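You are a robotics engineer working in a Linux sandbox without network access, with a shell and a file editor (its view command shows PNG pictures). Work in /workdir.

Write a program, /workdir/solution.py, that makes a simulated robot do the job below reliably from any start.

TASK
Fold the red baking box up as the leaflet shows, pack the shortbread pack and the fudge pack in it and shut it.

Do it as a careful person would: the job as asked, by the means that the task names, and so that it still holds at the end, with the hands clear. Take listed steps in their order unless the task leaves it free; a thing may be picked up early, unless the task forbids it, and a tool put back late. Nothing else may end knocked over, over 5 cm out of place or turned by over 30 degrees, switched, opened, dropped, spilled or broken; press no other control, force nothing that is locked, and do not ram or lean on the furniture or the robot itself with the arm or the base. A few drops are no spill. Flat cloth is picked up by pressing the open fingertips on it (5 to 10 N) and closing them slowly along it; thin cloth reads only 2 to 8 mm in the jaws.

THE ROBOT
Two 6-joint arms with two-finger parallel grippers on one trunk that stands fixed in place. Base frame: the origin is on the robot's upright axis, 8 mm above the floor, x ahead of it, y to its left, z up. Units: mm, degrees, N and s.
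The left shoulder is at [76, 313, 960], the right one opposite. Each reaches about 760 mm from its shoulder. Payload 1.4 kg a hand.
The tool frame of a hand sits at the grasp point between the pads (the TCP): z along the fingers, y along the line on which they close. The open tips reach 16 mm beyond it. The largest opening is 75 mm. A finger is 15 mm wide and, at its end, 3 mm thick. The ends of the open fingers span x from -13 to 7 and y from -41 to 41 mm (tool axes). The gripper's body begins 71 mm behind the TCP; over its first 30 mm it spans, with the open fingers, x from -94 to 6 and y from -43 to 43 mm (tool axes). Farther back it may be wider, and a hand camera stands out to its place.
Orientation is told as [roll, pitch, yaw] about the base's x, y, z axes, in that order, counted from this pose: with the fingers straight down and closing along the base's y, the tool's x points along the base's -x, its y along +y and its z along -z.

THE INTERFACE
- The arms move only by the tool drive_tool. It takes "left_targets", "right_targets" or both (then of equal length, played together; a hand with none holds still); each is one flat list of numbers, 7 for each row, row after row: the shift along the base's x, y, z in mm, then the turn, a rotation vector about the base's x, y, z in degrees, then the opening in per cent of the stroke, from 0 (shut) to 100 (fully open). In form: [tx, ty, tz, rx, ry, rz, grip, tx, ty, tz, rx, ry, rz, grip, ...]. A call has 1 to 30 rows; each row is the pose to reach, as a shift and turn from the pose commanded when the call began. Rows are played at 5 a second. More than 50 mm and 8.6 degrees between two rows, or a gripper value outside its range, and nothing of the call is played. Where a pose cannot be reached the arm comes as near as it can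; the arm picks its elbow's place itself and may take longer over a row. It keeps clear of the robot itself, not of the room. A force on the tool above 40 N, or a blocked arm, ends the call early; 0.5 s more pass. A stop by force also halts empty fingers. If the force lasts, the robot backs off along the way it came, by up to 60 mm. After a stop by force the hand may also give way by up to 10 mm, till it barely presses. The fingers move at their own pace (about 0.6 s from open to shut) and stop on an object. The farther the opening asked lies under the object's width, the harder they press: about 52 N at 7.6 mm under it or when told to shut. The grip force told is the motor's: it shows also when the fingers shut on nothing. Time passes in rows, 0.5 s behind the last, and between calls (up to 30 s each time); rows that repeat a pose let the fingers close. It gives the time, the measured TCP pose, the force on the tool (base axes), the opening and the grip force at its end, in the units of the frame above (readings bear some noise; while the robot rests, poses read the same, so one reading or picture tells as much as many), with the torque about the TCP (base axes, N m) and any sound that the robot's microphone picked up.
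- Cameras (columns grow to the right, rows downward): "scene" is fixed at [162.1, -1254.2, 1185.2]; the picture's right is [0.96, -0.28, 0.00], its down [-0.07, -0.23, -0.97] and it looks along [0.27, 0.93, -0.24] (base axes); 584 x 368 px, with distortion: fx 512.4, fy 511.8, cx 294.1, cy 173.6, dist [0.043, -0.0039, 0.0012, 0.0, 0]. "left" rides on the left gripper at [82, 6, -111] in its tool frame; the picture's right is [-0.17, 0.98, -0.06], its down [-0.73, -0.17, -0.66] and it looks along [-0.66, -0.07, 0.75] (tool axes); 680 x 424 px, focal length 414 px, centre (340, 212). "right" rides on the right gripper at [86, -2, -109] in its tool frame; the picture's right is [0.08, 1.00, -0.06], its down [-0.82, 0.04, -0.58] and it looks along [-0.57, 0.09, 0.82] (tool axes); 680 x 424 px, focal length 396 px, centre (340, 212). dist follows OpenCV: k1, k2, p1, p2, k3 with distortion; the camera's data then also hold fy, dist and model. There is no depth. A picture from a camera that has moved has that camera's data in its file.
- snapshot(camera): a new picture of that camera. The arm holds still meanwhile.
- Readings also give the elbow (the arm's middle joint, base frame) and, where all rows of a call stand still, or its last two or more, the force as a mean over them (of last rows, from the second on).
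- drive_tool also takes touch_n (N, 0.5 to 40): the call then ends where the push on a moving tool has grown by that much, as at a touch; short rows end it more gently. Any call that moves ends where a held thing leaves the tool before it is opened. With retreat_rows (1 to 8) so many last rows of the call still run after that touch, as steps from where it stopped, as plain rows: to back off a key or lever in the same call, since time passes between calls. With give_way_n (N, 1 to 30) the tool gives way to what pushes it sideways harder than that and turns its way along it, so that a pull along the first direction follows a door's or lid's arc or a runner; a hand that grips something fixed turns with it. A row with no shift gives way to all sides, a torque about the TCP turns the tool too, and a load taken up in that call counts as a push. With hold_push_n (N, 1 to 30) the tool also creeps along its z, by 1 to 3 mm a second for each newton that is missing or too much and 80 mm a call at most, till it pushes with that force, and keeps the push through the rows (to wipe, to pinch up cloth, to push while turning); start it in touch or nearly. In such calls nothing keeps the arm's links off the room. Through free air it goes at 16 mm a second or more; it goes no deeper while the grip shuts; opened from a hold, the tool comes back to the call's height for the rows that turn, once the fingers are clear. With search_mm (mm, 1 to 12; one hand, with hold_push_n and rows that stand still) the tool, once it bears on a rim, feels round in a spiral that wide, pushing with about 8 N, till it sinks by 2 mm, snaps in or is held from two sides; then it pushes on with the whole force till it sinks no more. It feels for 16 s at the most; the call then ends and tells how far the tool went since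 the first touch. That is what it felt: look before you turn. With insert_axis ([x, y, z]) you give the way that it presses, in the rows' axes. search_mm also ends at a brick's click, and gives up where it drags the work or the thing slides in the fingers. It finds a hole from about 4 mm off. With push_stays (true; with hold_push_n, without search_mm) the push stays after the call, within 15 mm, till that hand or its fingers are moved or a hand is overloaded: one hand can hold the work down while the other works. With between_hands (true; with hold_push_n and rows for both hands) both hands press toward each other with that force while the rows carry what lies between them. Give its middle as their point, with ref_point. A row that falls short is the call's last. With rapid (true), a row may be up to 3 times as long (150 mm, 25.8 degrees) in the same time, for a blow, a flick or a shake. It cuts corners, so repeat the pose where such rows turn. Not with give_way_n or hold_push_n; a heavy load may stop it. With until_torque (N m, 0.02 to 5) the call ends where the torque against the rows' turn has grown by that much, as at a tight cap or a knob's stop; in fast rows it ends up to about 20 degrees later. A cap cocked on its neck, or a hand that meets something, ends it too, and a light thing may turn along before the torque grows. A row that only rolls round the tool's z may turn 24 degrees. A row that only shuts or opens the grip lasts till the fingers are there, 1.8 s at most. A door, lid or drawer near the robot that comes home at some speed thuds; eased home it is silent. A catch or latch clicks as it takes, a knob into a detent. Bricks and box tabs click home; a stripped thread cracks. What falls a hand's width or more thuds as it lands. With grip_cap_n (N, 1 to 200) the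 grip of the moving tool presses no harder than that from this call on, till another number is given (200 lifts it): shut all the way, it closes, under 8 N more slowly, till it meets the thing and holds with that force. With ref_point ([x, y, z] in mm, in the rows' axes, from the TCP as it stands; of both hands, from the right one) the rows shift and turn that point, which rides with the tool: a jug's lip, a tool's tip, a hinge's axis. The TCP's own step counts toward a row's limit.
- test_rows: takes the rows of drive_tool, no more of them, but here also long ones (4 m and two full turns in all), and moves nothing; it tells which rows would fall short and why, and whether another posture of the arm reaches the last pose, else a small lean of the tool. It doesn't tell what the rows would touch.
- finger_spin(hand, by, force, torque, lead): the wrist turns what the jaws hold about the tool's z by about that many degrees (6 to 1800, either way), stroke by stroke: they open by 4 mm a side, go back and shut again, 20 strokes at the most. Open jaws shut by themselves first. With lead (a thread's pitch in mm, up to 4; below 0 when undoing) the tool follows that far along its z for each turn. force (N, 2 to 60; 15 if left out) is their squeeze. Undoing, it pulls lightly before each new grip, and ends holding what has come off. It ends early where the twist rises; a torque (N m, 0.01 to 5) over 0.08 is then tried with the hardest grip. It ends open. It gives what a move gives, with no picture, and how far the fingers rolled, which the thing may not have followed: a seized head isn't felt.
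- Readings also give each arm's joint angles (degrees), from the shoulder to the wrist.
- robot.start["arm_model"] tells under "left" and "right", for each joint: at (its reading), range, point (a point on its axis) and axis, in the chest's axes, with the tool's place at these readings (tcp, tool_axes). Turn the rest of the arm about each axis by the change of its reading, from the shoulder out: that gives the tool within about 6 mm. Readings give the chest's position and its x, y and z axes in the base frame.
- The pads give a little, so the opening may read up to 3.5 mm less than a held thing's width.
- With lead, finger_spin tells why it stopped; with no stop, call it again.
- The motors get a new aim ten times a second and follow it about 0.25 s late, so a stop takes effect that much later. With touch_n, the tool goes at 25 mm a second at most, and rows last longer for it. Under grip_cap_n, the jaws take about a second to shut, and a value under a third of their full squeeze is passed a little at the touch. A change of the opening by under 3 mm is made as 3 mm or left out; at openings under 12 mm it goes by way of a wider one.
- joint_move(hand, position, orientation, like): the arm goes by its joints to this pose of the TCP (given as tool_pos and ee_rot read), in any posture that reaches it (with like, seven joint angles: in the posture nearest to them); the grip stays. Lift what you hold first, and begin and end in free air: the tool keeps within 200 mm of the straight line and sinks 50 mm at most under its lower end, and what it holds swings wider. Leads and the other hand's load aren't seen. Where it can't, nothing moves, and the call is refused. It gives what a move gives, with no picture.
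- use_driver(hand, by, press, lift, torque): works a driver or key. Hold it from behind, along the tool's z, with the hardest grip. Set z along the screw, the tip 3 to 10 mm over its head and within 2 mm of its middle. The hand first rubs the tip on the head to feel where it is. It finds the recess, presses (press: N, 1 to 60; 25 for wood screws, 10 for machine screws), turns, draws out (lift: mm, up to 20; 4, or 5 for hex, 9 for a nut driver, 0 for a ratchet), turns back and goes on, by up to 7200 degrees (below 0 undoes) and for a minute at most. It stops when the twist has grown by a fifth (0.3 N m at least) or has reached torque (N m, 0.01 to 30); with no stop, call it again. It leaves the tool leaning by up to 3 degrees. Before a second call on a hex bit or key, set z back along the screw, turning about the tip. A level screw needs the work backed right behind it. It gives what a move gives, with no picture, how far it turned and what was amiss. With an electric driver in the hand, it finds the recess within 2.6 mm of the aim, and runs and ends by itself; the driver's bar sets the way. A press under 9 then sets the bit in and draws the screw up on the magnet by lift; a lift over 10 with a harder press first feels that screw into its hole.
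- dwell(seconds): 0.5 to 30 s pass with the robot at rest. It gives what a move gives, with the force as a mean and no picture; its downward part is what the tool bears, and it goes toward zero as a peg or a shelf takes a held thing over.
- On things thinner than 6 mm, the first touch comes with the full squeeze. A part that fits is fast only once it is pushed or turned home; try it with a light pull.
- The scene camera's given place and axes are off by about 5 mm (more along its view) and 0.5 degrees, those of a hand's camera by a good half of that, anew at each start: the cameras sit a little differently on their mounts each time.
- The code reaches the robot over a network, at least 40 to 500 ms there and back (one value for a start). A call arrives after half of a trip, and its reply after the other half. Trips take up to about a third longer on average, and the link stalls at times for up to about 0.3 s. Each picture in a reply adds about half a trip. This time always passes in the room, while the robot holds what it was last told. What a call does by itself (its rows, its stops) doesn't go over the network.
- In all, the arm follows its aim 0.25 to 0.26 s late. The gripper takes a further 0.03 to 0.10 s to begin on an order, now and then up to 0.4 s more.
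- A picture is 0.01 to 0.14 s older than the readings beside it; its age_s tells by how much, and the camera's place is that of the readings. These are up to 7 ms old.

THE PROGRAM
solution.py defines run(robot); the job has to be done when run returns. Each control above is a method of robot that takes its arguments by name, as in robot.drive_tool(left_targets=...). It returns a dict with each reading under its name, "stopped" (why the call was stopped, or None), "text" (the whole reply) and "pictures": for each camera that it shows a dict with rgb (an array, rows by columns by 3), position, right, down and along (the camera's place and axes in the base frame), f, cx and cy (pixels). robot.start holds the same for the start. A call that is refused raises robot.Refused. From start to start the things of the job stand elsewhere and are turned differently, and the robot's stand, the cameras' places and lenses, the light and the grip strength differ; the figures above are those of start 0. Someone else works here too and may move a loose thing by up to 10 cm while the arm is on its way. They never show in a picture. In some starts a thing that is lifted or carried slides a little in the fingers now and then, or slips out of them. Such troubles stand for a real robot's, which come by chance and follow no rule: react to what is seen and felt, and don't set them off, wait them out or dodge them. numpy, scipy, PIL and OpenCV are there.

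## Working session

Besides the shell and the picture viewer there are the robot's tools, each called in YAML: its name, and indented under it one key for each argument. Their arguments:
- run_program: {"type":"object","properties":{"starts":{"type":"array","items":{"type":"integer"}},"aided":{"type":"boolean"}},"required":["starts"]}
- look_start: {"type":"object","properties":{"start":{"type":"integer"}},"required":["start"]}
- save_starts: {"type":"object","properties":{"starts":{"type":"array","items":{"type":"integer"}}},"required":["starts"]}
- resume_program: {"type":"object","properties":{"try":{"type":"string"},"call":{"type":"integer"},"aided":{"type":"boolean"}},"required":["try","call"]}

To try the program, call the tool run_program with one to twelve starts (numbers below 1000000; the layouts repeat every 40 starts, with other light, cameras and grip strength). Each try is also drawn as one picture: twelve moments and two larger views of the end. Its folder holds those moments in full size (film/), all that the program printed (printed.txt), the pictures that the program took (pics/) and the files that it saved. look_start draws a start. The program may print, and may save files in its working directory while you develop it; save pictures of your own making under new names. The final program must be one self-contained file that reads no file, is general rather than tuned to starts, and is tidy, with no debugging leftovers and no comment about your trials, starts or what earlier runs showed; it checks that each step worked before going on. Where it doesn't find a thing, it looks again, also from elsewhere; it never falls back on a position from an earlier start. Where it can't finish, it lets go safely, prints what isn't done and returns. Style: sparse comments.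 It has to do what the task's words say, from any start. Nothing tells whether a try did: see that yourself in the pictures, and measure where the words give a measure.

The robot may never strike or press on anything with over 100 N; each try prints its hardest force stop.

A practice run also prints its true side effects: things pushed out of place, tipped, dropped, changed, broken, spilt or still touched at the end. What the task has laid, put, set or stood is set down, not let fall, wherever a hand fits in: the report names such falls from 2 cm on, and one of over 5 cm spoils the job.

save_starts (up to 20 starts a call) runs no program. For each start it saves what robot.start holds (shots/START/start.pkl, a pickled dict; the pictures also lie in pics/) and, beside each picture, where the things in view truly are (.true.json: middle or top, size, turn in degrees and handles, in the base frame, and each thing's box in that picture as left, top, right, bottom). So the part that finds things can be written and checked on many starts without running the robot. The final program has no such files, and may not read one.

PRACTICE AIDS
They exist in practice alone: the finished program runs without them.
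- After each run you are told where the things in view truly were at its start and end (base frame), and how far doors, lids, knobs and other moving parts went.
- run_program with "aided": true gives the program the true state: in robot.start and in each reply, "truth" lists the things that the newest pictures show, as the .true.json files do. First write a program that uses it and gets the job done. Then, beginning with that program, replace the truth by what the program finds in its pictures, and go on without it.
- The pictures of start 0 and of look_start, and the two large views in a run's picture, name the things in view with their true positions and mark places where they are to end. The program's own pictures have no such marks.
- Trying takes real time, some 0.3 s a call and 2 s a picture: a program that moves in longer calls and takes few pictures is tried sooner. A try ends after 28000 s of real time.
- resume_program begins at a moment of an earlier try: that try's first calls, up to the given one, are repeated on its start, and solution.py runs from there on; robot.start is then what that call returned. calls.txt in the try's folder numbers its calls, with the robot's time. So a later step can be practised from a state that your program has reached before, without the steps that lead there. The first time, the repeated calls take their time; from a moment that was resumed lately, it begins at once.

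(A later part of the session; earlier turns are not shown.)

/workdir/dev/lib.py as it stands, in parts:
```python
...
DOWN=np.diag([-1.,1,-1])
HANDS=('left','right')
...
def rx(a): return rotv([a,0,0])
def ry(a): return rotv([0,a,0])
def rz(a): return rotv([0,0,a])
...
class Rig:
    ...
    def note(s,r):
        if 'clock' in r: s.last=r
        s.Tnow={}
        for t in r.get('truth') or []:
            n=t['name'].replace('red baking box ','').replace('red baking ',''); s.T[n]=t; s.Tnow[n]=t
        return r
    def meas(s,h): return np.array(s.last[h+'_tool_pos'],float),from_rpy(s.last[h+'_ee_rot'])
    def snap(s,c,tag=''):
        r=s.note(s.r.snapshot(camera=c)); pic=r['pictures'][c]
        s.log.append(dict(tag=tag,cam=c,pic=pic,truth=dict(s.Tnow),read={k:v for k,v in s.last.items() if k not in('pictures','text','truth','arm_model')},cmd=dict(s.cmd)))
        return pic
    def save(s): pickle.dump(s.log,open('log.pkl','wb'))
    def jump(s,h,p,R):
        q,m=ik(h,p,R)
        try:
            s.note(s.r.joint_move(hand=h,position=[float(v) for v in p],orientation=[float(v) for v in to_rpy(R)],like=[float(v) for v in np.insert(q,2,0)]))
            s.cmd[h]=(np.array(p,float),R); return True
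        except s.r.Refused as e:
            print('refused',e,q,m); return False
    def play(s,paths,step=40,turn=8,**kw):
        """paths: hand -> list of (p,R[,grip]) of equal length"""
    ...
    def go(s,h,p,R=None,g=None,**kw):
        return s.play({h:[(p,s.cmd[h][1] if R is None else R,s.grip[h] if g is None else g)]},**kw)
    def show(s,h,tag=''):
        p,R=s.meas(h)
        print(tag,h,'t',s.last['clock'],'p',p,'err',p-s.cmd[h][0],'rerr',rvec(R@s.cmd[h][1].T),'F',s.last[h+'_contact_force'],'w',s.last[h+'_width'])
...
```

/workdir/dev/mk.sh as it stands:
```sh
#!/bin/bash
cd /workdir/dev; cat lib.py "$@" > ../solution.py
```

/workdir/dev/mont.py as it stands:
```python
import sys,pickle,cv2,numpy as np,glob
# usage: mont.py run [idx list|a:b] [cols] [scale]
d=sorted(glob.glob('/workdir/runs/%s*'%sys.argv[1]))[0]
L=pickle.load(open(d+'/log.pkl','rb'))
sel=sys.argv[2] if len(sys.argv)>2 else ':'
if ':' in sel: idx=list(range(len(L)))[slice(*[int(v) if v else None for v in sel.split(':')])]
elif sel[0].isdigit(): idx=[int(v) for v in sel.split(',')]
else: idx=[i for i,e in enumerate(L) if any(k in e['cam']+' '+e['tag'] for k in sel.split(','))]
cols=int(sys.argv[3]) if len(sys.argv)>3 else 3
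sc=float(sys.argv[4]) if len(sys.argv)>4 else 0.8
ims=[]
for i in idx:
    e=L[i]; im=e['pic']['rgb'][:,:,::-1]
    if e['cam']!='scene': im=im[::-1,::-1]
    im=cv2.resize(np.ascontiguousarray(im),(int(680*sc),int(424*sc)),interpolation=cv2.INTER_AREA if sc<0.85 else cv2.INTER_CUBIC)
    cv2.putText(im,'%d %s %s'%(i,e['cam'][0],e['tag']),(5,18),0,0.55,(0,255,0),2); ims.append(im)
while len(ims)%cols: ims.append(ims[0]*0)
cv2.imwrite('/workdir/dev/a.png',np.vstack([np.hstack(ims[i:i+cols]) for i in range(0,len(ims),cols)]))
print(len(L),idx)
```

```bash
cd /workdir; cat runs/006*/printed.txt | cut -c1-260; python3 dev/mont.py 006 : 3 0.8
```

```text
(array([33.4, 50.6, 77.3, 38.4, 68.9, 33.9]), np.float64(49.60889957252614))
 left t 2.7 p [409.  -31.9 806.5] err [ 1.7 -3.7  5. ] rerr [-0.6 -1.6 -0.6] F [-2.7, 0.8, 2.2] w 0.0
z12 left t 3.9 p [409.3 -30.2 780.4] err [ 2.  -2.   6.9] rerr [-0.2 -1.2 -0.4] F [3.9, -2.1, 0.6] w 0.0
z8 left t 4.7 p [409.6 -30.2 777.3] err [ 2.3 -2.   7.8] rerr [-0.2 -1.2 -0.3] F [0.0, -0.6, 1.1] w 0.0
z4 left t 5.5 p [409.1 -29.2 772.1] err [ 1.8 -1.   6.6] rerr [-0.  -0.9 -0.3] F [-0.8, 0.2, 0.9] w 0.0
z0 left t 6.3 p [409.7 -29.6 770.8] err [ 2.4 -1.4  9.3] rerr [-0.1 -1.  -0.3] F [1.7, -0.8, 2.8] w 0.0
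z-4 left t 7.0 p [409.7 -29.5 770.3] err [ 2.4 -1.3 12.8] rerr [-0.1 -1.  -0.3] F [-0.8, 0.1, 3.3] w 0.0
z-8 left t 7.9 p [409.2 -29.3 769.8] err [ 1.9 -1.1 16.3] rerr [-0.4 -0.8 -0.3] F [-3.2, 3.2, 4.9] w 0.0
(array([ 53.1,   1.8, 152.1,   2.3,  97.1, -39. ]), np.float64(22.904375860145024))
 right t 9.7 p [ 252.  -123.5  801.4] err [1.3 2.1 0.4] rerr [0.1 0.5 0.2] F [1.6, 0.7, 3.1] w 0.0
z8 right t 11.4 p [ 251.4 -123.1  771.4] err [0.7 2.5 2.4] rerr [0.4 0.2 0.3] F [1.0, -1.1, 1.1] w 0.0
z4 right t 12.2 p [ 251.2 -123.6  766.7] err [0.5 2.  1.7] rerr [0.3 0.3 0.2] F [1.0, 0.2, 3.3] w 0.0
z0 right t 12.9 p [ 251.2 -123.5  762.3] err [0.5 2.1 1.3] rerr [0.3 0.3 0.2] F [0.8, 0.4, 1.4] w 0.0
z-3 right t 13.7 p [ 251.6 -124.1  759.2] err [0.9 1.5 1.2] rerr [0.3 0.2 0.1] F [0.5, 0.0, 3.0] w 0.0
-138 -3 right t 15.2 p [ 252.2 -125.3  758.2] err [-10.5   0.8   0.2] rerr [0.1 1.3 0.7] F [-9.2, -0.7, 11.8] w 0.0
 box ([407.0, -95.0, 749.0], -2.0, 0) {'back wall': 0.0, 'left side': 0.0, 'left front ear': 0.0, 'right back ear': 0.0, 'left back ear': 0.0, 'right side': 0.0, 'lid': -0.0, 'right lid wing': 0.0, 'left lid wing': 0.0, 'front wall': 0.0, 'wall top': -0.0, 'in
-132 -2 right t 16.2 p [ 252.7 -125.2  758.5] err [-16.    1.1  -0.5] rerr [0.5 2.9 0.9] F [-10.7, -0.7, 12.6] w 0.0
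 box ([407.0, -95.0, 749.0], -2.0, 0) {'back wall': 0.0, 'left side': 0.0, 'left front ear': 0.0, 'right back ear': 0.0, 'left back ear': 0.0, 'right side': 0.0, 'lid': -0.0, 'right lid wing': 0.0, 'left lid wing': 0.0, 'front wall': 0.0, 'wall top': -0.0, 'in
-130 5 right t 17.2 p [ 261.4 -130.   761.8] err [-9.3 -3.7 -4.2] rerr [-0.5  1.8 -0.1] F [-2.2, -0.1, 0.4] w 0.0
 box ([407.0, -96.0, 749.0], -2.0, 0) {'back wall': 0.0, 'left side': 0.0, 'left front ear': 0.0, 'right back ear': 0.0, 'left back ear': 0.0, 'right side': 0.0, 'lid': -0.0, 'front wall': 0.0, 'right lid wing': 0.0, 'left lid wing': 0.0, 'wall top': -0.0, 'in
-128 12 right t 18.2 p [ 268.1 -127.1  769.2] err [-4.6 -0.7 -3.8] rerr [0.1 0.8 0.1] F [-1.1, 0.0, -3.0] w 0.0
 box ([407.0, -96.0, 749.0], -2.0, 0) {'back wall': 0.0, 'left side': 0.0, 'left front ear': 0.0, 'right back ear': 0.0, 'left back ear': 0.0, 'right side': 0.0, 'lid': -0.0, 'front wall': 0.0, 'right lid wing': 0.0, 'left lid wing': 0.0, 'wall top': -0.0, 'in
-120 20 right t 19.4 p [ 277.  -128.1  777.6] err [-3.7 -1.4 -3.4] rerr [-0.4  0.5 -0.1] F [-1.0, 0.9, -4.1] w 0.0
 box ([407.0, -96.0, 749.0], -2.0, 0) {'back wall': 0.0, 'left side': 0.0, 'left front ear': 0.0, 'right back ear': 0.0, 'left back ear': 0.0, 'right side': 0.0, 'lid': -0.0, 'front wall': 0.0, 'wall top': -0.0, 'right lid wing': 0.0, 'left lid wing': 0.0, 'in
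-105 28 right t 20.9 p [ 293.4 -129.1  785.6] err [-2.3 -1.9 -3.4] rerr [-0.4  0.1 -0.3] F [-1.6, -0.8, -0.5] w 0.0
 box ([407.0, -96.0, 749.0], -2.0, 0) {'back wall': 0.0, 'left side': 0.0, 'left front ear': 0.0, 'right back ear': 0.0, 'left back ear': 0.0, 'right side': 0.0, 'lid': -0.0, 'front wall': 0.0, 'wall top': -0.0, 'right lid wing': 0.0, 'left lid wing': 0.0, 'in
-92 32 right t 22.1 p [ 306.2 -128.8  792.2] err [-2.5 -1.1 -0.8] rerr [-0.3 -0.1 -0.3] F [-2.2, -0.4, -0.3] w 0.0
 box ([407.0, -96.0, 749.0], -2.0, 0) {'back wall': 0.0, 'left side': 0.0, 'left front ear': 0.0, 'right back ear': 0.0, 'left back ear': 0.0, 'right side': 0.0, 'front wall': 0.0, 'lid': -0.0, 'wall top': -0.0, 'right lid wing': 0.0, 'left lid wing': 0.0, 'in
-125 20 right t 23.8 p [ 275.  -127.7  779.6] err [-0.7 -1.2 -1.4] rerr [-0.5  0.7  0.3] F [2.7, 1.4, -1.5] w 0.0
 box ([407.0, -96.0, 749.0], -2.0, 0) {'back wall': 0.0, 'left side': 0.0, 'left front ear': 0.0, 'right back ear': 0.0, 'left back ear': 0.0, 'right side': 0.0, 'lid': -0.0, 'front wall': 0.0, 'wall top': -0.0, 'right lid wing': 0.0, 'inner wall': -0.0, 'righ
-125 20 right t 24.6 p [ 274.9 -127.7  779.6] err [-0.8 -1.2 -1.4] rerr [-0.5  0.7  0.3] F [2.0, 1.4, -0.9] w 0.0
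 box ([407.0, -96.0, 749.0], -2.0, 0) {'back wall': 0.0, 'left side': 0.0, 'left front ear': 0.0, 'right back ear': 0.0, 'left back ear': 0.0, 'right side': 0.0, 'lid': -0.0, 'front wall': 0.0, 'wall top': -0.0, 'right lid wing': 0.0, 'inner wall': -0.0, 'righ
-75 30 right t 26.4 p [ 324.8 -128.4  791.1] err [-0.9 -0.1  0.1] rerr [ 0.  -0.4 -0.3] F [-1.1, 0.1, -0.1] w 0.0
 box ([407.0, -96.0, 749.0], -2.0, 0) {'back wall': 0.0, 'left side': 0.0, 'left front ear': 0.0, 'right back ear': 0.0, 'left back ear': 0.0, 'front wall': 0.0, 'right side': 0.0, 'lid': -0.0, 'wall top': -0.0, 'inner wall': -0.0, 'right lid wing': 0.0, 'righ
-125 25 right t 28.2 p [ 275.8 -126.2  785.1] err [ 0.1  0.3 -0.9] rerr [-0.3  0.5  0.3] F [2.6, 2.6, -1.8] w 0.0
 box ([408.0, -96.0, 749.0], -2.0, 0) {'back wall': 0.0, 'left side': 0.0, 'left front ear': -0.0, 'right back ear': 0.0, 'left back ear': 0.0, 'right side': 0.0, 'lid': -0.0, 'front wall': 0.0, 'right lid wing': 0.0, 'wall top': -0.0, 'inner wall': -0.0, 'rig
-60 22 right t 30.2 p [ 340.1 -128.5  784. ] err [-0.6  0.3  1. ] rerr [ 0.  -0.4 -0.3] F [-2.6, -2.1, -0.1] w 0.0
 box ([408.0, -96.0, 749.0], -2.0, 0) {'back wall': 0.0, 'left side': 0.0, 'left front ear': -0.0, 'right back ear': 0.0, 'front wall': 0.0, 'left back ear': 0.0, 'right side': 0.0, 'wall top': -0.0, 'lid': -0.0, 'inner wall': -0.0, 'right lid wing': 0.0, 'rig
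-125 25 right t 32.2 p [ 275.  -126.   783.6] err [-0.7  0.5 -2.4] rerr [-0.4  0.5  0.3] F [2.3, 1.6, -0.9] w 0.0
 box ([408.0, -96.0, 749.0], -2.0, 0) {'back wall': 0.0, 'left side': 0.0, 'left front ear': -0.0, 'right back ear': 0.0, 'left back ear': 0.0, 'right side': 0.0, 'lid': -0.0, 'front wall': 0.0, 'right lid wing': 0.0, 'wall top': -0.0, 'inner wall': -0.0, 'rig
-70 30 right t 34.0 p [ 329.9 -128.2  792.1] err [-0.8  0.2  1.1] rerr [ 0.  -0.4 -0.2] F [-3.2, -1.5, 0.6] w 0.0
 box ([408.0, -96.0, 749.0], -2.0, 0) {'back wall': 0.0, 'left side': 0.0, 'left front ear': -0.0, 'right back ear': 0.0, 'left back ear': 0.0, 'front wall': 0.0, 'right side': 0.0, 'lid': -0.0, 'wall top': -0.0, 'inner wall': -0.0, 'right lid wing': 0.0, 'rig
-55 12 right t 35.2 p [ 341.2 -130.9  772.9] err [-4.5 -1.9 -0.1] rerr [-0.5  0.3 -0.3] F [-1.5, 0.2, 2.0] w 0.0
 box ([408.0, -96.0, 749.0], -2.0, 0) {'back wall': 0.0, 'left side': 0.0, 'left front ear': 0.0, 'front wall': 0.0, 'right back ear': 0.0, 'left back ear': 0.0, 'wall top': -0.0, 'right side': 0.0, 'lid': -0.0, 'inner wall': -0.0, 'right lid wing': 0.0, 'righ
-70 35 right t 36.4 p [ 333.8 -126.9  794.1] err [ 3.1  1.5 -1.9] rerr [ 0.2 -0.1  0.2] F [1.0, 0.4, -2.7] w 0.0
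 box ([408.0, -96.0, 749.0], -2.0, 0) {'back wall': 0.0, 'left side': 0.0, 'left front ear': 0.0, 'right back ear': 0.0, 'left back ear': 0.0, 'front wall': 0.0, 'right side': 0.0, 'lid': -0.0, 'wall top': -0.0, 'inner wall': -0.0, 'right lid wing': 0.0, 'righ
-125 30 right t 38.2 p [ 275.3 -127.6  788.4] err [-0.4 -1.1 -2.6] rerr [-0.4  0.6  0.3] F [1.8, 1.6, 0.0] w 0.0
 box ([408.0, -96.0, 749.0], -2.0, 0) {'back wall': -0.0, 'left side': 0.0, 'left front ear': 0.0, 'right back ear': 0.0, 'left back ear': 0.0, 'right side': 0.0, 'lid': 0.0, 'front wall': 0.0, 'right lid wing': 0.0, 'wall top': -0.0, 'inner wall': -0.0, 'righ
 box ([408.0, -96.0, 749.0], -2.0, 0) {'back wall': 0.0, 'left side': 0.0, 'left front ear': 0.0, 'right back ear': 0.0, 'left back ear': 0.0, 'right side': 0.0, 'lid': -0.0, 'front wall': 0.0, 'right lid wing': 0.0, 'wall top': -0.0, 'inner wall': -0.0, 'righ
 box ([408.0, -96.0, 749.0], -2.0, 0) {'back wall': 0.0, 'left side': 0.0, 'left front ear': -0.0, 'right back ear': 0.0, 'left back ear': 0.0, 'right side': 0.0, 'lid': -0.0, 'front wall': -0.0, 'right lid wing': 0.0, 'wall top': -0.0, 'inner wall': 0.0, 'rig
 box ([408.0, -96.0, 749.0], -2.0, 0) {'back wall': 0.0, 'left side': 0.0, 'left front ear': -0.0, 'right back ear': 0.0, 'left back ear': 0.0, 'right side': 0.0, 'lid': -0.0, 'front wall': -0.0, 'right lid wing': 0.0, 'wall top': -0.0, 'inner wall': 0.0, 'rig
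8 [0, 1, 2, 3, 4, 5, 6, 7]
```

View /workdir/dev/a.png

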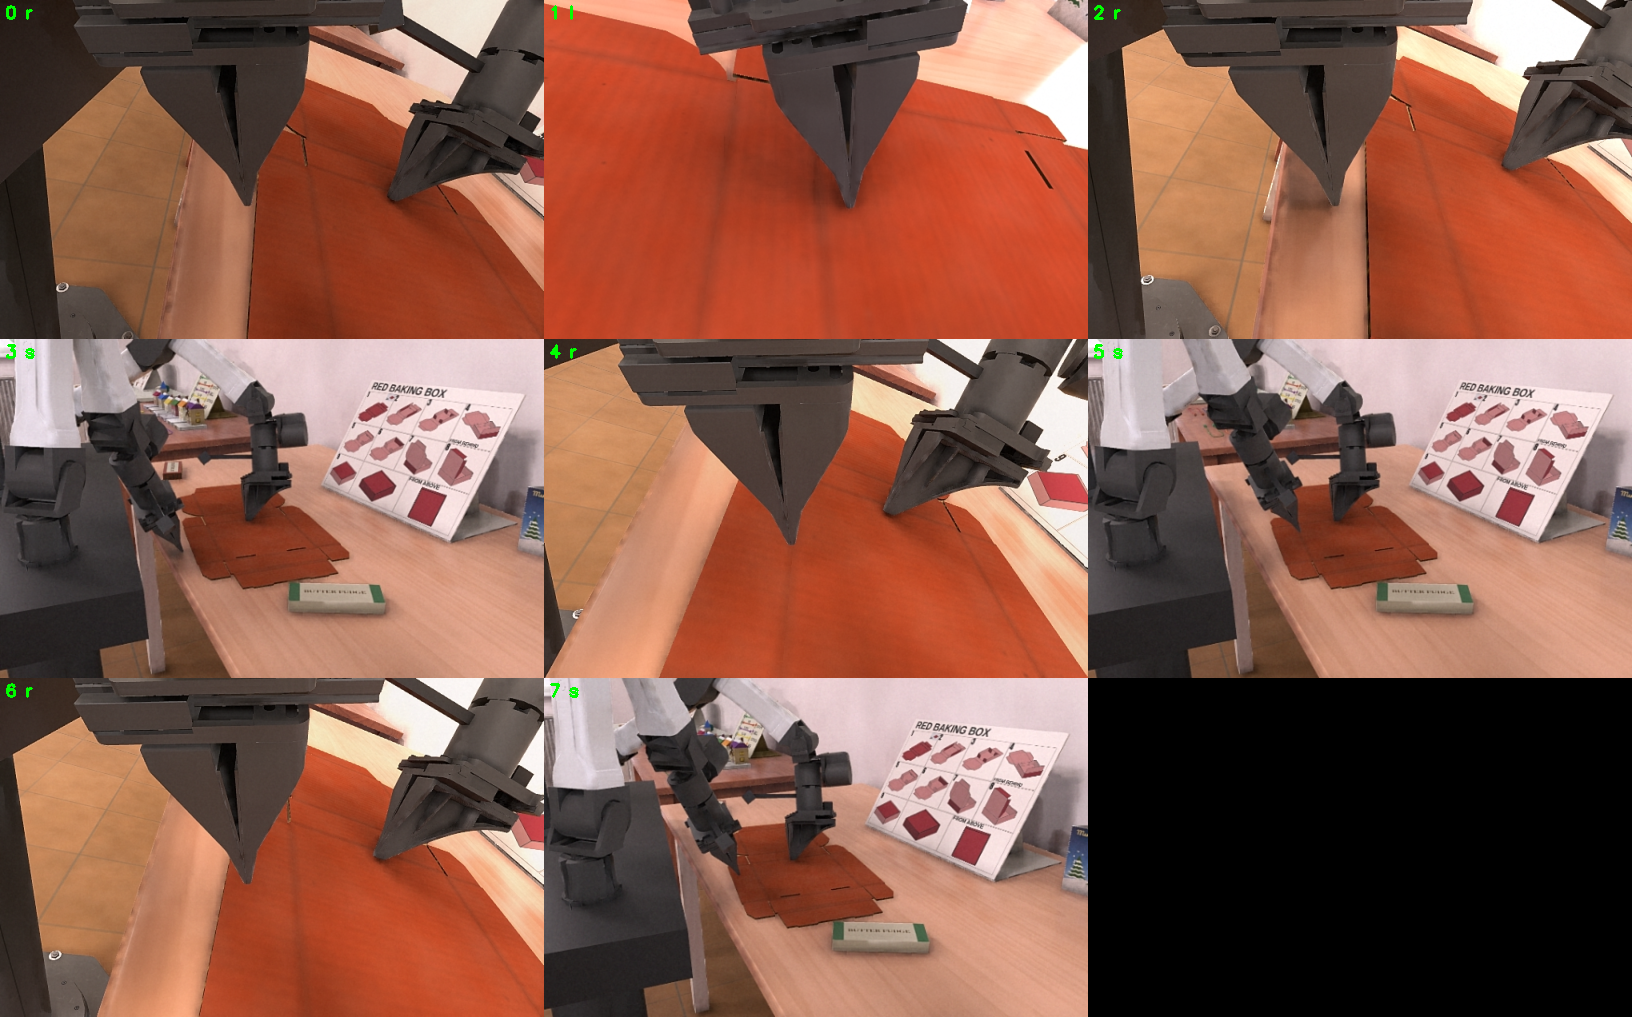

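```bash
cd /workdir && python3 - <<'E'
s=open('dev/lib.py').read()
i=s.index('    def show(')
s=s[:i]+'''    def show(s,h,tag='',ang=True):
        p,R=s.meas(h); Y=getattr(s,'Y',np.eye(3)); O=getattr(s,'O',np.zeros(3)); tip=np.array([-2,0,16.])
        a=Y.T@(p+R@tip-O); c=Y.T@(s.cmd[h][0]+s.cmd[h][1]@tip-O)
        f=lambda v:'('+' '.join('%.0f'%x for x in v)+')'
        print(tag,h[0],'%.0fs'%s.last['clock'],'cmd',f(c),'at (%.1f %.1f %.1f)'%tuple(a),'F',f(Y.T@s.last[h+'_contact_force']),'w%.0f'%s.last[h+'_width'],s.angs() if ang else '')
    def angs(s):
        b=s.Tnow.get('box'); out=''
        if b:
            out='B(%.0f %.0f %.0f|%.0f %.0f)'%(*(getattr(s,'Y',np.eye(3)).T@(b['centre']-getattr(s,'O',np.zeros(3)))),b['yaw'],b['tilt'])
        return out+' '+' '.join('%s=%.0f'%(SHORT[k],s.Tnow[k]['now']) for k in SHORT if k in s.Tnow and abs(s.Tnow[k]['now'])>1)
SHORT={'left side':'LS','right side':'RS','left front ear':'lfe','right front ear':'rfe','left back ear':'lbe','right back ear':'rbe','front wall':'FW','wall top':'WT','inner wall':'IW','back wall':'BW','lid':'LID','left lid wing':'lw','right lid wing':'rw','lid flap':'fl'}
import builtins
def print(*a,**k):
    with open('out.txt','a') as f: builtins.print(*a,**k,file=f)
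'''
open('dev/lib.py','w').write(s)
E
cat > dev/e2.py <<'E'
def run(robot):
    g=Rig(robot)
    b=g.T['box']; Y=g.Y=rz(b['yaw']); O=g.O=np.array([*b['centre'][:2],b['foot_top_z'][0]])
    def P(x,y,z): return O+Y@[x,y,z]
    def at(pt,R,tip=(-2,0,16)): return (pt-R@np.array(tip,float),R)
    g.play({h:[g.cmd[h]+(0,)] for h in HANDS})
    RL=Y@rx(-25)@DOWN
    g.jump('left',*at(P(0,60,40),RL))
    g.go('left',*at(P(0,60,-25),RL),step=10); g.show('left')
    RR=Y@ry(-20)@rx(15)@rz(90)@DOWN
    g.jump('right',*at(P(-145,-30,40),RR))
    for x,z in ((-145,-2),(-135,-2),(-128,-1),(-122,0),(-122,4),(-122,8),(-122,14),(-118,20),(-105,28),(-92,32)):
        g.go('right',*at(P(x,-30,z),RR),step=5); g.show('right')
    g.snap('right'); g.snap('scene')
    if g.T['left side']['now']>10:
      for x,z in ((-125,20),(-125,20),(-75,30),(-125,25),(-60,22),(-125,25),(-70,30),(-55,12),(-70,35),(-125,30)):
        g.go('right',*at(P(x,-30,z),RR),step=10); g.show('right')
      for k in range(3):
        g.note(robot.dwell(seconds=5)); g.show('right')
      g.snap('right'); g.snap('scene')
    g.save()
E
dev/mk.sh e2.py; cat > dev/o.sh <<'E'
#!/bin/bash
d=$(ls -d /workdir/runs/* | tail -1); echo $d; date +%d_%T; cat $d/out.txt; tail -5 $d/printed.txt
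[ -f $d/log.pkl ] && python3 /workdir/dev/mont.py $(basename $d) "${1:-:}" ${2:-3} ${3:-0.7}
E
chmod +x dev/o.sh
```

```text
(no output)
```

run_program:
  starts: [9]
  aided: true

```text
start 9: the program ran to its end; ended at 19 s after 16 calls; force stops 0; side effects: baking box is still touched; picture: runs/007_start9/film.png
truly, at the start (base frame, mm): red baking box middle [407.0, -95.0, 749.0], turned -2.0 degrees; shortbread pack middle [326.0, 438.0, 757.0], turned -100.0 degrees; red baking box inside top [407.0, -93.0, 750.0], turned -2.0 degrees; fudge pack middle [431.0, -373.0, 757.0], turned -23.0 degrees; red baking box lid flap middle [421.0, 237.0, 749.0], turned to 0.0 degrees (shut 90.0, open 0.0); red baking box left lid wing middle [316.0, 139.0, 749.0], turned to 0.0 degrees (shut 90.0, open 0.0); red baking box inner wall middle [400.0, -265.0, 749.0], turned to 0.0 degrees (shut 90.0, open 0.0); red baking box lid middle [417.0, 131.0, 749.0], turned to 0.0 degrees (shut 90.0, open 0.0); red baking box left front ear middle [292.0, -208.0, 749.0], turned to -0.0 degrees (shut 90.0, open 0.0); red baking box wall top middle [401.0, -238.0, 749.0], turned to -0.0 degrees (shut 90.0, open 0.0); red baking box front wall middle [402.0, -211.0, 749.0], turned to -0.0 degrees (shut 90.0, open 0.0); red baking box right lid wing middle [518.0, 130.0, 749.0], turned to 0.0 degrees (shut 90.0, open 0.0)
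truly, at the end (base frame, mm): red baking box middle [411.0, -98.0, 749.0], turned -1.0 degrees; shortbread pack middle [326.0, 438.0, 757.0], turned -100.0 degrees; red baking box inside top [411.0, -97.0, 750.0], turned -1.0 degrees; fudge pack middle [431.0, -373.0, 757.0], turned -23.0 degrees; red baking box back wall middle [413.0, 18.0, 749.0], turned to 0.0 degrees (shut 90.0, open 0.0); red baking box left side middle [300.0, -96.0, 749.0], turned to 0.0 degrees (shut 90.0, open 0.0); red baking box left front ear middle [298.0, -213.0, 749.0], turned to 0.0 degrees (shut 90.0, open 0.0); red baking box right back ear middle [524.0, 15.0, 749.0], turned to 0.0 degrees (shut 90.0, open 0.0); red baking box left back ear middle [303.0, 19.0, 749.0], turned to 0.0 degrees (shut 90.0, open 0.0); red baking box right side middle [521.0, -101.0, 749.0], turned to 0.0 degrees (shut 90.0, open 0.0); red baking box lid middle [415.0, 128.0, 749.0], turned to -0.0 degrees (shut 90.0, open 0.0); red baking box front wall middle [408.0, -214.0, 749.0], turned to 0.0 degrees (shut 90.0, open 0.0); red baking box wall top middle [408.0, -241.0, 749.0], turned to -0.0 degrees (shut 90.0, open 0.0); red baking box right lid wing middle [516.0, 129.0, 749.0], turned to 0.0 degrees (shut 90.0, open 0.0); red baking box left lid wing middle [315.0, 133.0, 749.0], turned to 0.0 degrees (shut 90.0, open 0.0); red baking box inner wall middle [407.0, -268.0, 749.0], turned to -0.0 degrees (shut 90.0, open 0.0)
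truly, parts that move: red baking box lid flap turns from 90 (shut) to 0 (open) degrees: 0 at the start, 0 to 0 on the way, 0 at the end; red baking box left lid wing turns from 90 (shut) to 0 (open) degrees: 0 at the start, 0 to 0 on the way, 0 at the end; red baking box inner wall turns from 90 (shut) to 0 (open) degrees: 0 at the start, 0 to 0 on the way, -0 at the end; red baking box lid turns from 90 (shut) to 0 (open) degrees: 0 at the start, 0 to 0 on the way, -0 at the end; red baking box left front ear turns from 90 (shut) to 0 (open) degrees: -0 at the start, -0 to -0 on the way, 0 at the end; red baking box wall top turns from 90 (shut) to 0 (open) degrees: -0 at the start, -0 to -0 on the way, -0 at the end; red baking box front wall turns from 90 (shut) to 0 (open) degrees: -0 at the start, -0 to -0 on the way, 0 at the end; red baking box right lid wing turns from 90 (shut) to 0 (open) degrees: 0 at the start, 0 to 0 on the way, 0 at the end
```

```bash
/workdir/dev/o.sh : 2
```

```text
/workdir/runs/007_start9
04_12:33:42
 l 5s cmd (0 60 -25) at (2.5 58.1 6.6) F (-4 5 10) w0 B(0 0 2|-2 0) 
 r 9s cmd (-145 -30 -2) at (-144.6 -28.0 -0.1) F (0 -1 2) w0 B(0 -1 2|-2 0) 
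 r 10s cmd (-135 -30 -2) at (-137.3 -32.5 -1.3) F (-2 1 -1) w0 B(0 -1 2|-2 0) 
 r 11s cmd (-128 -30 -1) at (-133.9 -32.8 -1.3) F (-3 -1 3) w0 B(0 -1 2|-2 0) 
 r 12s cmd (-122 -30 0) at (-131.5 -34.8 -2.1) F (-3 -1 1) w0 B(3 -2 2|-2 0) 
 r 13s cmd (-122 -30 4) at (-130.2 -33.2 -1.3) F (-3 0 -1) w0 B(4 -3 2|-1 0) 
 r 14s cmd (-122 -30 8) at (-126.7 -29.4 3.8) F (-1 1 -2) w0 B(4 -3 2|-1 0) 
 r 15s cmd (-122 -30 14) at (-126.1 -31.1 9.6) F (-0 0 -3) w0 B(4 -3 2|-1 0) 
 r 16s cmd (-118 -30 20) at (-121.7 -31.5 15.2) F (-1 1 -1) w0 B(4 -3 2|-1 0) 
 r 17s cmd (-105 -30 28) at (-108.3 -32.3 24.4) F (-0 1 -2) w0 B(4 -3 2|-1 0) 
 r 18s cmd (-92 -30 32) at (-95.4 -32.3 29.7) F (-3 -2 -0) w0 B(4 -3 2|-1 0) 
2 [0, 1]
```

```bash
cd /workdir && cat > dev/e2.py <<'E'
def run(robot):
    g=Rig(robot)
    b=g.T['box']; Y=g.Y=rz(b['yaw']); O=g.O=np.array([*b['centre'][:2],b['foot_top_z'][0]])
    def P(x,y,z): return O+Y@[x,y,z]
    def at(pt,R,tip=(-2,0,16)): return (pt-R@np.array(tip,float),R)
    g.go('left',g.cmd['left'][0],g=0)
    RL=Y@rx(-25)@rz(-70)@DOWN
    g.jump('left',*at(P(40,20,40),RL))
    g.go('left',*at(P(40,20,-30),RL),step=10); g.show('left')
    for tilt,push in ((10,14),(20,20),(35,20),(5,25)):
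        b=g.T['box']; Y=g.Y=rz(b['yaw']); O=g.O=np.array([*b['centre'][:2],O[2]])
        RR=Y@ry(-tilt)@rx(10)@rz(90)@DOWN
        tip=(-2,37.5,16)
        g.jump('right',*at(P(-145,-10,40),RR,tip))
        x=-135+push
        for x,z in ((-145,-3),(-132,-3),(x,-3),(x,3),(x,9),(x,16)):
            g.go('right',*at(P(x,-10,z),RR,tip),step=5); g.show('right')
            if z==3: g.snap('right')
        if g.T['left side']['now']>5: break
    g.snap('right'); g.snap('scene')
    if g.T['left side']['now']>5:
      for x,z in ((-125,18),(-105,28),(-90,32),(-125,20),(-75,30),(-125,25)):
        g.go('right',*at(P(x,-10,z),RR,tip),step=10); g.show('right')
      for k in range(2):
        g.note(robot.dwell(seconds=3)); g.show('right')
      g.snap('right'); g.snap('scene')
    g.save()
E
dev/mk.sh e2.py
```

```text
(no output)
```

run_program:
  starts: [9]
  aided: true

```text
start 9: the program ran to its end; ended at 42 s after 37 calls; force stops 0; side effects: baking box is still touched; picture: runs/008_start9/film.png
truly, at the start (base frame, mm): red baking box middle [407.0, -95.0, 749.0], turned -2.0 degrees; shortbread pack middle [326.0, 438.0, 757.0], turned -100.0 degrees; red baking box inside top [407.0, -93.0, 750.0], turned -2.0 degrees; fudge pack middle [431.0, -373.0, 757.0], turned -23.0 degrees; red baking box lid flap middle [421.0, 237.0, 749.0], turned to 0.0 degrees (shut 90.0, open 0.0); red baking box left lid wing middle [316.0, 139.0, 749.0], turned to 0.0 degrees (shut 90.0, open 0.0); red baking box inner wall middle [400.0, -265.0, 749.0], turned to 0.0 degrees (shut 90.0, open 0.0); red baking box lid middle [417.0, 131.0, 749.0], turned to 0.0 degrees (shut 90.0, open 0.0); red baking box left front ear middle [292.0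, -208.0, 749.0], turned to -0.0 degrees (shut 90.0, open 0.0); red baking box wall top middle [401.0, -238.0, 749.0], turned to -0.0 degrees (shut 90.0, open 0.0); red baking box front wall middle [402.0, -211.0, 749.0], turned to -0.0 degrees (shut 90.0, open 0.0); red baking box right lid wing middle [518.0, 130.0, 749.0], turned to 0.0 degrees (shut 90.0, open 0.0)
truly, at the end (base frame, mm): red baking box middle [410.0, -98.0, 749.0], turned -2.0 degrees; shortbread pack middle [326.0, 438.0, 757.0], turned -100.0 degrees; red baking box inside top [411.0, -96.0, 750.0], turned -2.0 degrees; fudge pack middle [431.0, -373.0, 757.0], turned -23.0 degrees; red baking box left side middle [300.0, -95.0, 749.0], turned to 1.3 degrees (shut 90.0, open 0.0); red baking box back wall middle [414.0, 18.0, 749.0], turned to 0.0 degrees (shut 90.0, open 0.0); red baking box right side middle [521.0, -101.0, 749.0], turned to 0.0 degrees (shut 90.0, open 0.0); red baking box right back ear middle [524.0, 15.0, 749.0], turned to 0.0 degrees (shut 90.0, open 0.0); red baking box left front ear middle [297.0, -212.0, 749.0], turned to 0.0 degrees (shut 90.0, open 0.0); red baking box left back ear middle [303.0, 21.0, 749.0], turned to 0.0 degrees (shut 90.0, open 0.0); red baking box front wall middle [407.0, -213.0, 749.0], turned to 0.0 degrees (shut 90.0, open 0.0); red baking box wall top middle [407.0, -241.0, 749.0], turned to -0.0 degrees (shut 90.0, open 0.0); red baking box right front ear middle [518.0, -218.0, 749.0], turned to 0.0 degrees (shut 90.0, open 0.0); red baking box lid middle [417.0, 129.0, 749.0], turned to -0.0 degrees (shut 90.0, open 0.0); red baking box inner wall middle [406.0, -268.0, 749.0], turned to -0.0 degrees (shut 90.0, open 0.0); red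 baking box right lid wing middle [517.0, 129.0, 749.0], turned to 0.0 degrees (shut 90.0, open 0.0)
truly, parts that move: red baking box lid flap turns from 90 (shut) to 0 (open) degrees: 0 at the start, 0 to 0 on the way, 0 at the end; red baking box left lid wing turns from 90 (shut) to 0 (open) degrees: 0 at the start, 0 to 0 on the way, 0 at the end; red baking box inner wall turns from 90 (shut) to 0 (open) degrees: 0 at the start, 0 to 0 on the way, -0 at the end; red baking box lid turns from 90 (shut) to 0 (open) degrees: 0 at the start, 0 to 0 on the way, -0 at the end; red baking box left front ear turns from 90 (shut) to 0 (open) degrees: -0 at the start, -0 to -0 on the way, 0 at the end; red baking box wall top turns from 90 (shut) to 0 (open) degrees: -0 at the start, -0 to -0 on the way, -0 at the end; red baking box front wall turns from 90 (shut) to 0 (open) degrees: -0 at the start, -0 to -0 on the way, 0 at the end; red baking box right lid wing turns from 90 (shut) to 0 (open) degrees: 0 at the start, 0 to 0 on the way, 0 at the end
```

```bash
/workdir/dev/o.sh : 3
```

```text
/workdir/runs/008_start9
04_12:35:23
 l 5s cmd (40 20 -30) at (40.6 17.0 12.6) F (-3 3 12) w0 B(0 0 2|-2 0) 
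 r 9s cmd (-108 -10 4) at (-108.0 -7.4 7.2) F (0 -1 3) w75 B(0 0 2|-2 0) 
 r 10s cmd (-95 -10 4) at (-106.0 -7.8 6.5) F (-6 -1 4) w75 B(0 0 2|-2 0) 
 r 11s cmd (-84 -10 4) at (-95.6 -11.5 6.1) F (-3 -2 3) w75 B(0 0 2|-2 0) 
 r 12s cmd (-84 -10 10) at (-95.3 -11.5 6.5) F (-3 -1 -1) w75 B(0 0 2|-2 0) 
 r 13s cmd (-84 -10 16) at (-95.2 -12.4 7.4) F (-1 -0 -2) w75 B(1 0 2|-2 0) 
 r 14s cmd (-84 -10 23) at (-89.0 -10.7 17.0) F (-0 1 -1) w75 B(1 0 2|-2 0) 
 r 18s cmd (-110 -10 10) at (-109.2 -7.4 12.8) F (0 -0 2) w75 B(0 0 2|-2 0) 
 r 19s cmd (-97 -10 10) at (-107.8 -8.7 11.2) F (-6 -2 7) w75 B(0 -1 2|-2 0) 
 r 20s cmd (-80 -10 10) at (-106.7 -8.2 9.3) F (-10 -0 11) w75 B(0 -1 2|-2 0) 
 r 21s cmd (-80 -10 16) at (-95.2 -12.6 12.6) F (-4 -2 1) w75 B(1 -1 2|-2 0) 
 r 22s cmd (-80 -10 22) at (-95.2 -13.4 12.8) F (-2 1 -2) w75 B(1 -1 2|-2 0) 
 r 24s cmd (-80 -10 29) at (-84.9 -11.1 23.4) F (-0 1 -2) w75 B(1 -2 2|-2 0) 
 r 27s cmd (-114 -10 19) at (-114.5 -8.3 20.9) F (1 1 2) w75 B(0 0 2|-2 0) 
 r 28s cmd (-101 -10 19) at (-111.3 -9.7 19.0) F (-10 -2 9) w75 B(0 0 2|-2 0) 
 r 29s cmd (-84 -10 19) at (-110.0 -8.6 17.0) F (-20 -3 22) w75 B(0 0 2|-2 0) 
 r 30s cmd (-84 -10 25) at (-109.9 -8.6 17.1) F (-13 0 13) w75 B(0 0 2|-2 0) 
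 r 32s cmd (-84 -10 31) at (-91.5 -13.1 25.2) F (-1 0 -1) w75 B(0 0 2|-2 0) 
 r 33s cmd (-84 -10 38) at (-88.2 -10.2 32.6) F (-1 1 -0) w75 B(0 0 2|-2 0) 
 r 36s cmd (-108 -10 0) at (-106.0 -7.9 4.7) F (-0 1 4) w75 B(0 0 2|-2 0) 
 r 37s cmd (-95 -10 0) at (-105.1 -8.0 3.8) F (-6 -2 5) w75 B(0 0 2|-2 0) 
 r 39s cmd (-73 -10 0) at (-98.8 -9.6 1.7) F (-6 -1 4) w75 B(0 0 2|-2 0) 
 r 40s cmd (-73 -10 6) at (-93.6 -11.9 2.5) F (-5 0 0) w75 B(1 -1 2|-2 0) 
 r 41s cmd (-73 -10 12) at (-93.5 -13.7 3.3) F (-3 -1 -2) w75 B(1 -1 2|-2 0) 
 r 42s cmd (-73 -10 19) at (-85.0 -12.7 12.6) F (-1 0 -2) w75 B(1 -1 2|-2 0) LS=1
6 [0, 1, 2, 3, 4, 5]
```

View /workdir/dev/a.png

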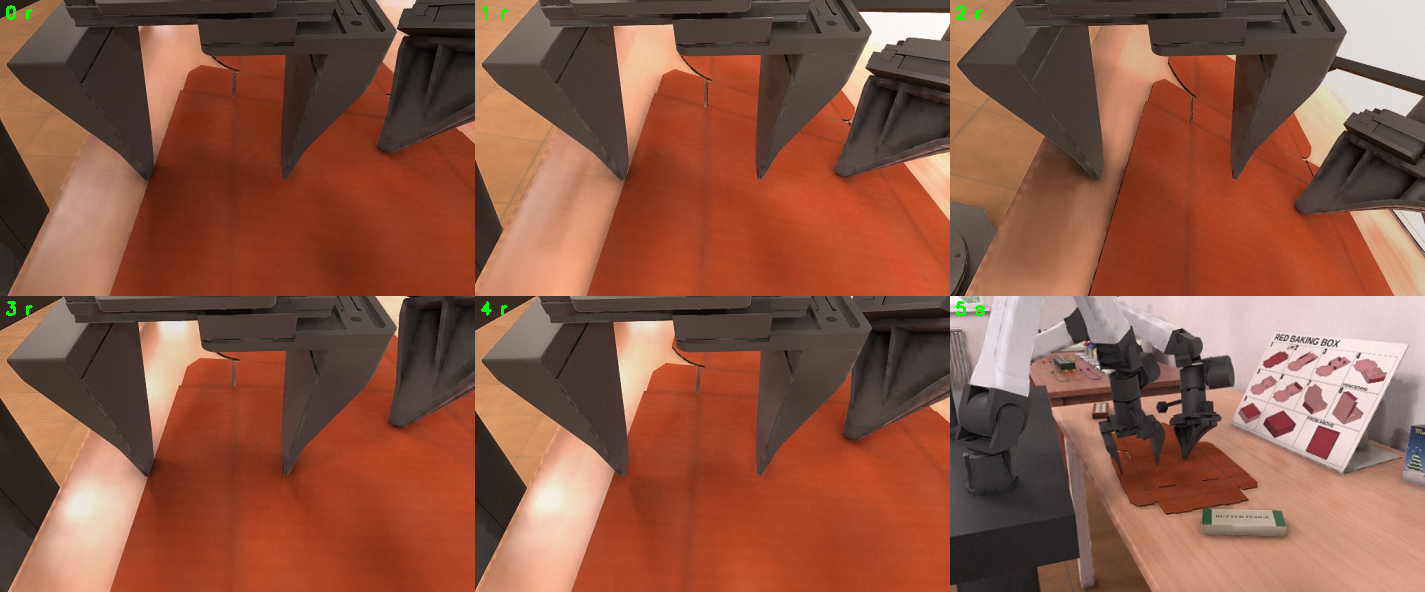

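```bash
cd /workdir && cat > dev/e2.py <<'E'
def run(robot):
    g=Rig(robot)
    b=g.T['box']; Y=g.Y=rz(b['yaw']); O=g.O=np.array([*b['centre'][:2],b['foot_top_z'][0]])
    def P(x,y,z): return O+Y@[x,y,z]
    def at(pt,R,tip=(-2,0,16)): return (pt-R@np.array(tip,float),R)
    g.go('left',g.cmd['left'][0],g=0)
    RL=Y@rx(-25)@rz(-70)@DOWN
    g.jump('left',*at(P(40,20,40),RL))
    g.go('left',*at(P(40,20,-30),RL),step=10); g.show('left')
    for tilt,push in ((12,45),(22,45),(14,65)):
        b=g.T['box']; Y=g.Y=rz(b['yaw']); O=g.O=np.array([*b['centre'][:2],O[2]])
        RR=Y@ry(-tilt)@rz(90)@DOWN
        tip=(-2,37.5,16)
        g.jump('right',*at(P(-141,-10,40),RR,tip))
        x=-135+push
        for x,z in ((-141,-2),(-128,0),(x,2),(x,6),(x,10),(x,14),(x,18),(x,22),(x,26),(x,30),(x,34)):
            g.go('right',*at(P(x,-10,z),RR,tip),step=8); g.show('right')
            p,R=g.meas('right')
            if g.T['left side']['now']>15 or (p+R@tip-O)[2]>14: break
        g.snap('right')
        if g.T['left side']['now']>5: break
        g.go('right',*at(P(-141,-10,40),RR,tip))
    else:
        g.go('left',*at(P(40,20,-10),RL),step=10); g.show('left')
        g.go('left',*at(P(-45,20,-10),RL),step=10); g.show('left')
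        b=g.T['box']; Y=g.Y=rz(b['yaw']); O=g.O=np.array([*b['centre'][:2],O[2]])
        g.go('left',g.cmd['left'][0]-[0,0,15],step=10); g.show('left')
        RR=Y@ry(-15)@rz(90)@DOWN
        for x,z in ((-150,30),(-150,-25),(-120,-25),(-115,-10),(-110,5),(-110,18)):
            g.go('right',*at(P(x,-10,z),RR,tip),step=10); g.show('right')
    g.snap('right'); g.snap('scene')
    if g.T['left side']['now']>5:
      for x,z in ((-105,25),(-135,15),(-90,30),(-130,20),(-75,30),(-125,25),(-60,25),(-125,25)):
        g.go('right',*at(P(x,-10,z),RR,tip),step=10); g.show('right')
      for k in range(2):
        g.note(robot.dwell(seconds=3)); g.show('right')
      g.snap('right'); g.snap('scene')
    g.save()
E
dev/mk.sh e2.py
```

```text
(no output)
```

run_program:
  starts: [9]
  aided: true

```text
start 9: the program ran to its end; ended at 56 s after 53 calls; force stops 2, the hardest at 44 N; side effects: baking box left side is still touched; picture: runs/009_start9/film.png
truly, at the start (base frame, mm): red baking box middle [407.0, -95.0, 749.0], turned -2.0 degrees; shortbread pack middle [326.0, 438.0, 757.0], turned -100.0 degrees; red baking box inside top [407.0, -93.0, 750.0], turned -2.0 degrees; fudge pack middle [431.0, -373.0, 757.0], turned -23.0 degrees; red baking box lid flap middle [421.0, 237.0, 749.0], turned to 0.0 degrees (shut 90.0, open 0.0); red baking box left lid wing middle [316.0, 139.0, 749.0], turned to 0.0 degrees (shut 90.0, open 0.0); red baking box inner wall middle [400.0, -265.0, 749.0], turned to 0.0 degrees (shut 90.0, open 0.0); red baking box lid middle [417.0, 131.0, 749.0], turned to 0.0 degrees (shut 90.0, open 0.0); red baking box left front ear middle [292.0, -208.0, 749.0], turned to -0.0 degrees (shut 90.0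, open 0.0); red baking box wall top middle [401.0, -238.0, 749.0], turned to -0.0 degrees (shut 90.0, open 0.0); red baking box front wall middle [402.0, -211.0, 749.0], turned to -0.0 degrees (shut 90.0, open 0.0); red baking box right lid wing middle [518.0, 130.0, 749.0], turned to 0.0 degrees (shut 90.0, open 0.0)
truly, at the end (base frame, mm): red baking box middle [414.0, -111.0, 749.0], turned 3.0 degrees; shortbread pack middle [326.0, 438.0, 757.0], turned -100.0 degrees; red baking box inside top [414.0, -110.0, 750.0], turned 3.0 degrees; fudge pack middle [431.0, -373.0, 757.0], turned -23.0 degrees; red baking box left side middle [303.0, -118.0, 749.0], turned to -0.0 degrees (shut 90.0, open 0.0); red baking box back wall middle [407.0, 4.0, 749.0], turned to 0.0 degrees (shut 90.0, open 0.0); red baking box right side middle [524.0, -105.0, 749.0], turned to 0.0 degrees (shut 90.0, open 0.0); red baking box right back ear middle [517.0, 10.0, 749.0], turned to 0.0 degrees (shut 90.0, open 0.0); red baking box left front ear middle [310.0, -235.0, 749.0], turned to 0.4 degrees (shut 90.0, open 0.0); red baking box left back ear middle [296.0, -3.0, 749.0], turned to 0.8 degrees (shut 90.0, open 0.0); red baking box front wall middle [421.0, -227.0, 749.0], turned to 0.0 degrees (shut 90.0, open 0.0); red baking box lid middle [400.0, 115.0, 749.0], turned to -0.0 degrees (shut 90.0, open 0.0); red baking box right front ear middle [531.0, -222.0, 749.0], turned to 0.0 degrees (shut 90.0, open 0.0); red baking box wall top middle [422.0, -254.0, 749.0], turned to -0.0 degrees (shut 90.0, open 0.0); red baking box right lid wing middle [500.0, 124.0, 749.0], turned to 0.0 degrees (shut 90.0, open 0.0); red baking box inner wall middle [424.0, -281.0, 749.0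], turned to -0.0 degrees (shut 90.0, open 0.0)
truly, parts that move: red baking box lid flap turns from 90 (shut) to 0 (open) degrees: 0 at the start, 0 to 0 on the way, 0 at the end; red baking box left lid wing turns from 90 (shut) to 0 (open) degrees: 0 at the start, 0 to 0 on the way, 0 at the end; red baking box inner wall turns from 90 (shut) to 0 (open) degrees: 0 at the start, 0 to 0 on the way, -0 at the end; red baking box lid turns from 90 (shut) to 0 (open) degrees: 0 at the start, 0 to 0 on the way, -0 at the end; red baking box left front ear turns from 90 (shut) to 0 (open) degrees: -0 at the start, -0 to 0.4 on the way, 0.4 at the end; red baking box wall top turns from 90 (shut) to 0 (open) degrees: -0 at the start, -0 to -0 on the way, -0 at the end; red baking box front wall turns from 90 (shut) to 0 (open) degrees: -0 at the start, -0 to -0 on the way, 0 at the end; red baking box right lid wing turns from 90 (shut) to 0 (open) degrees: 0 at the start, 0 to 0 on the way, 0 at the end
```

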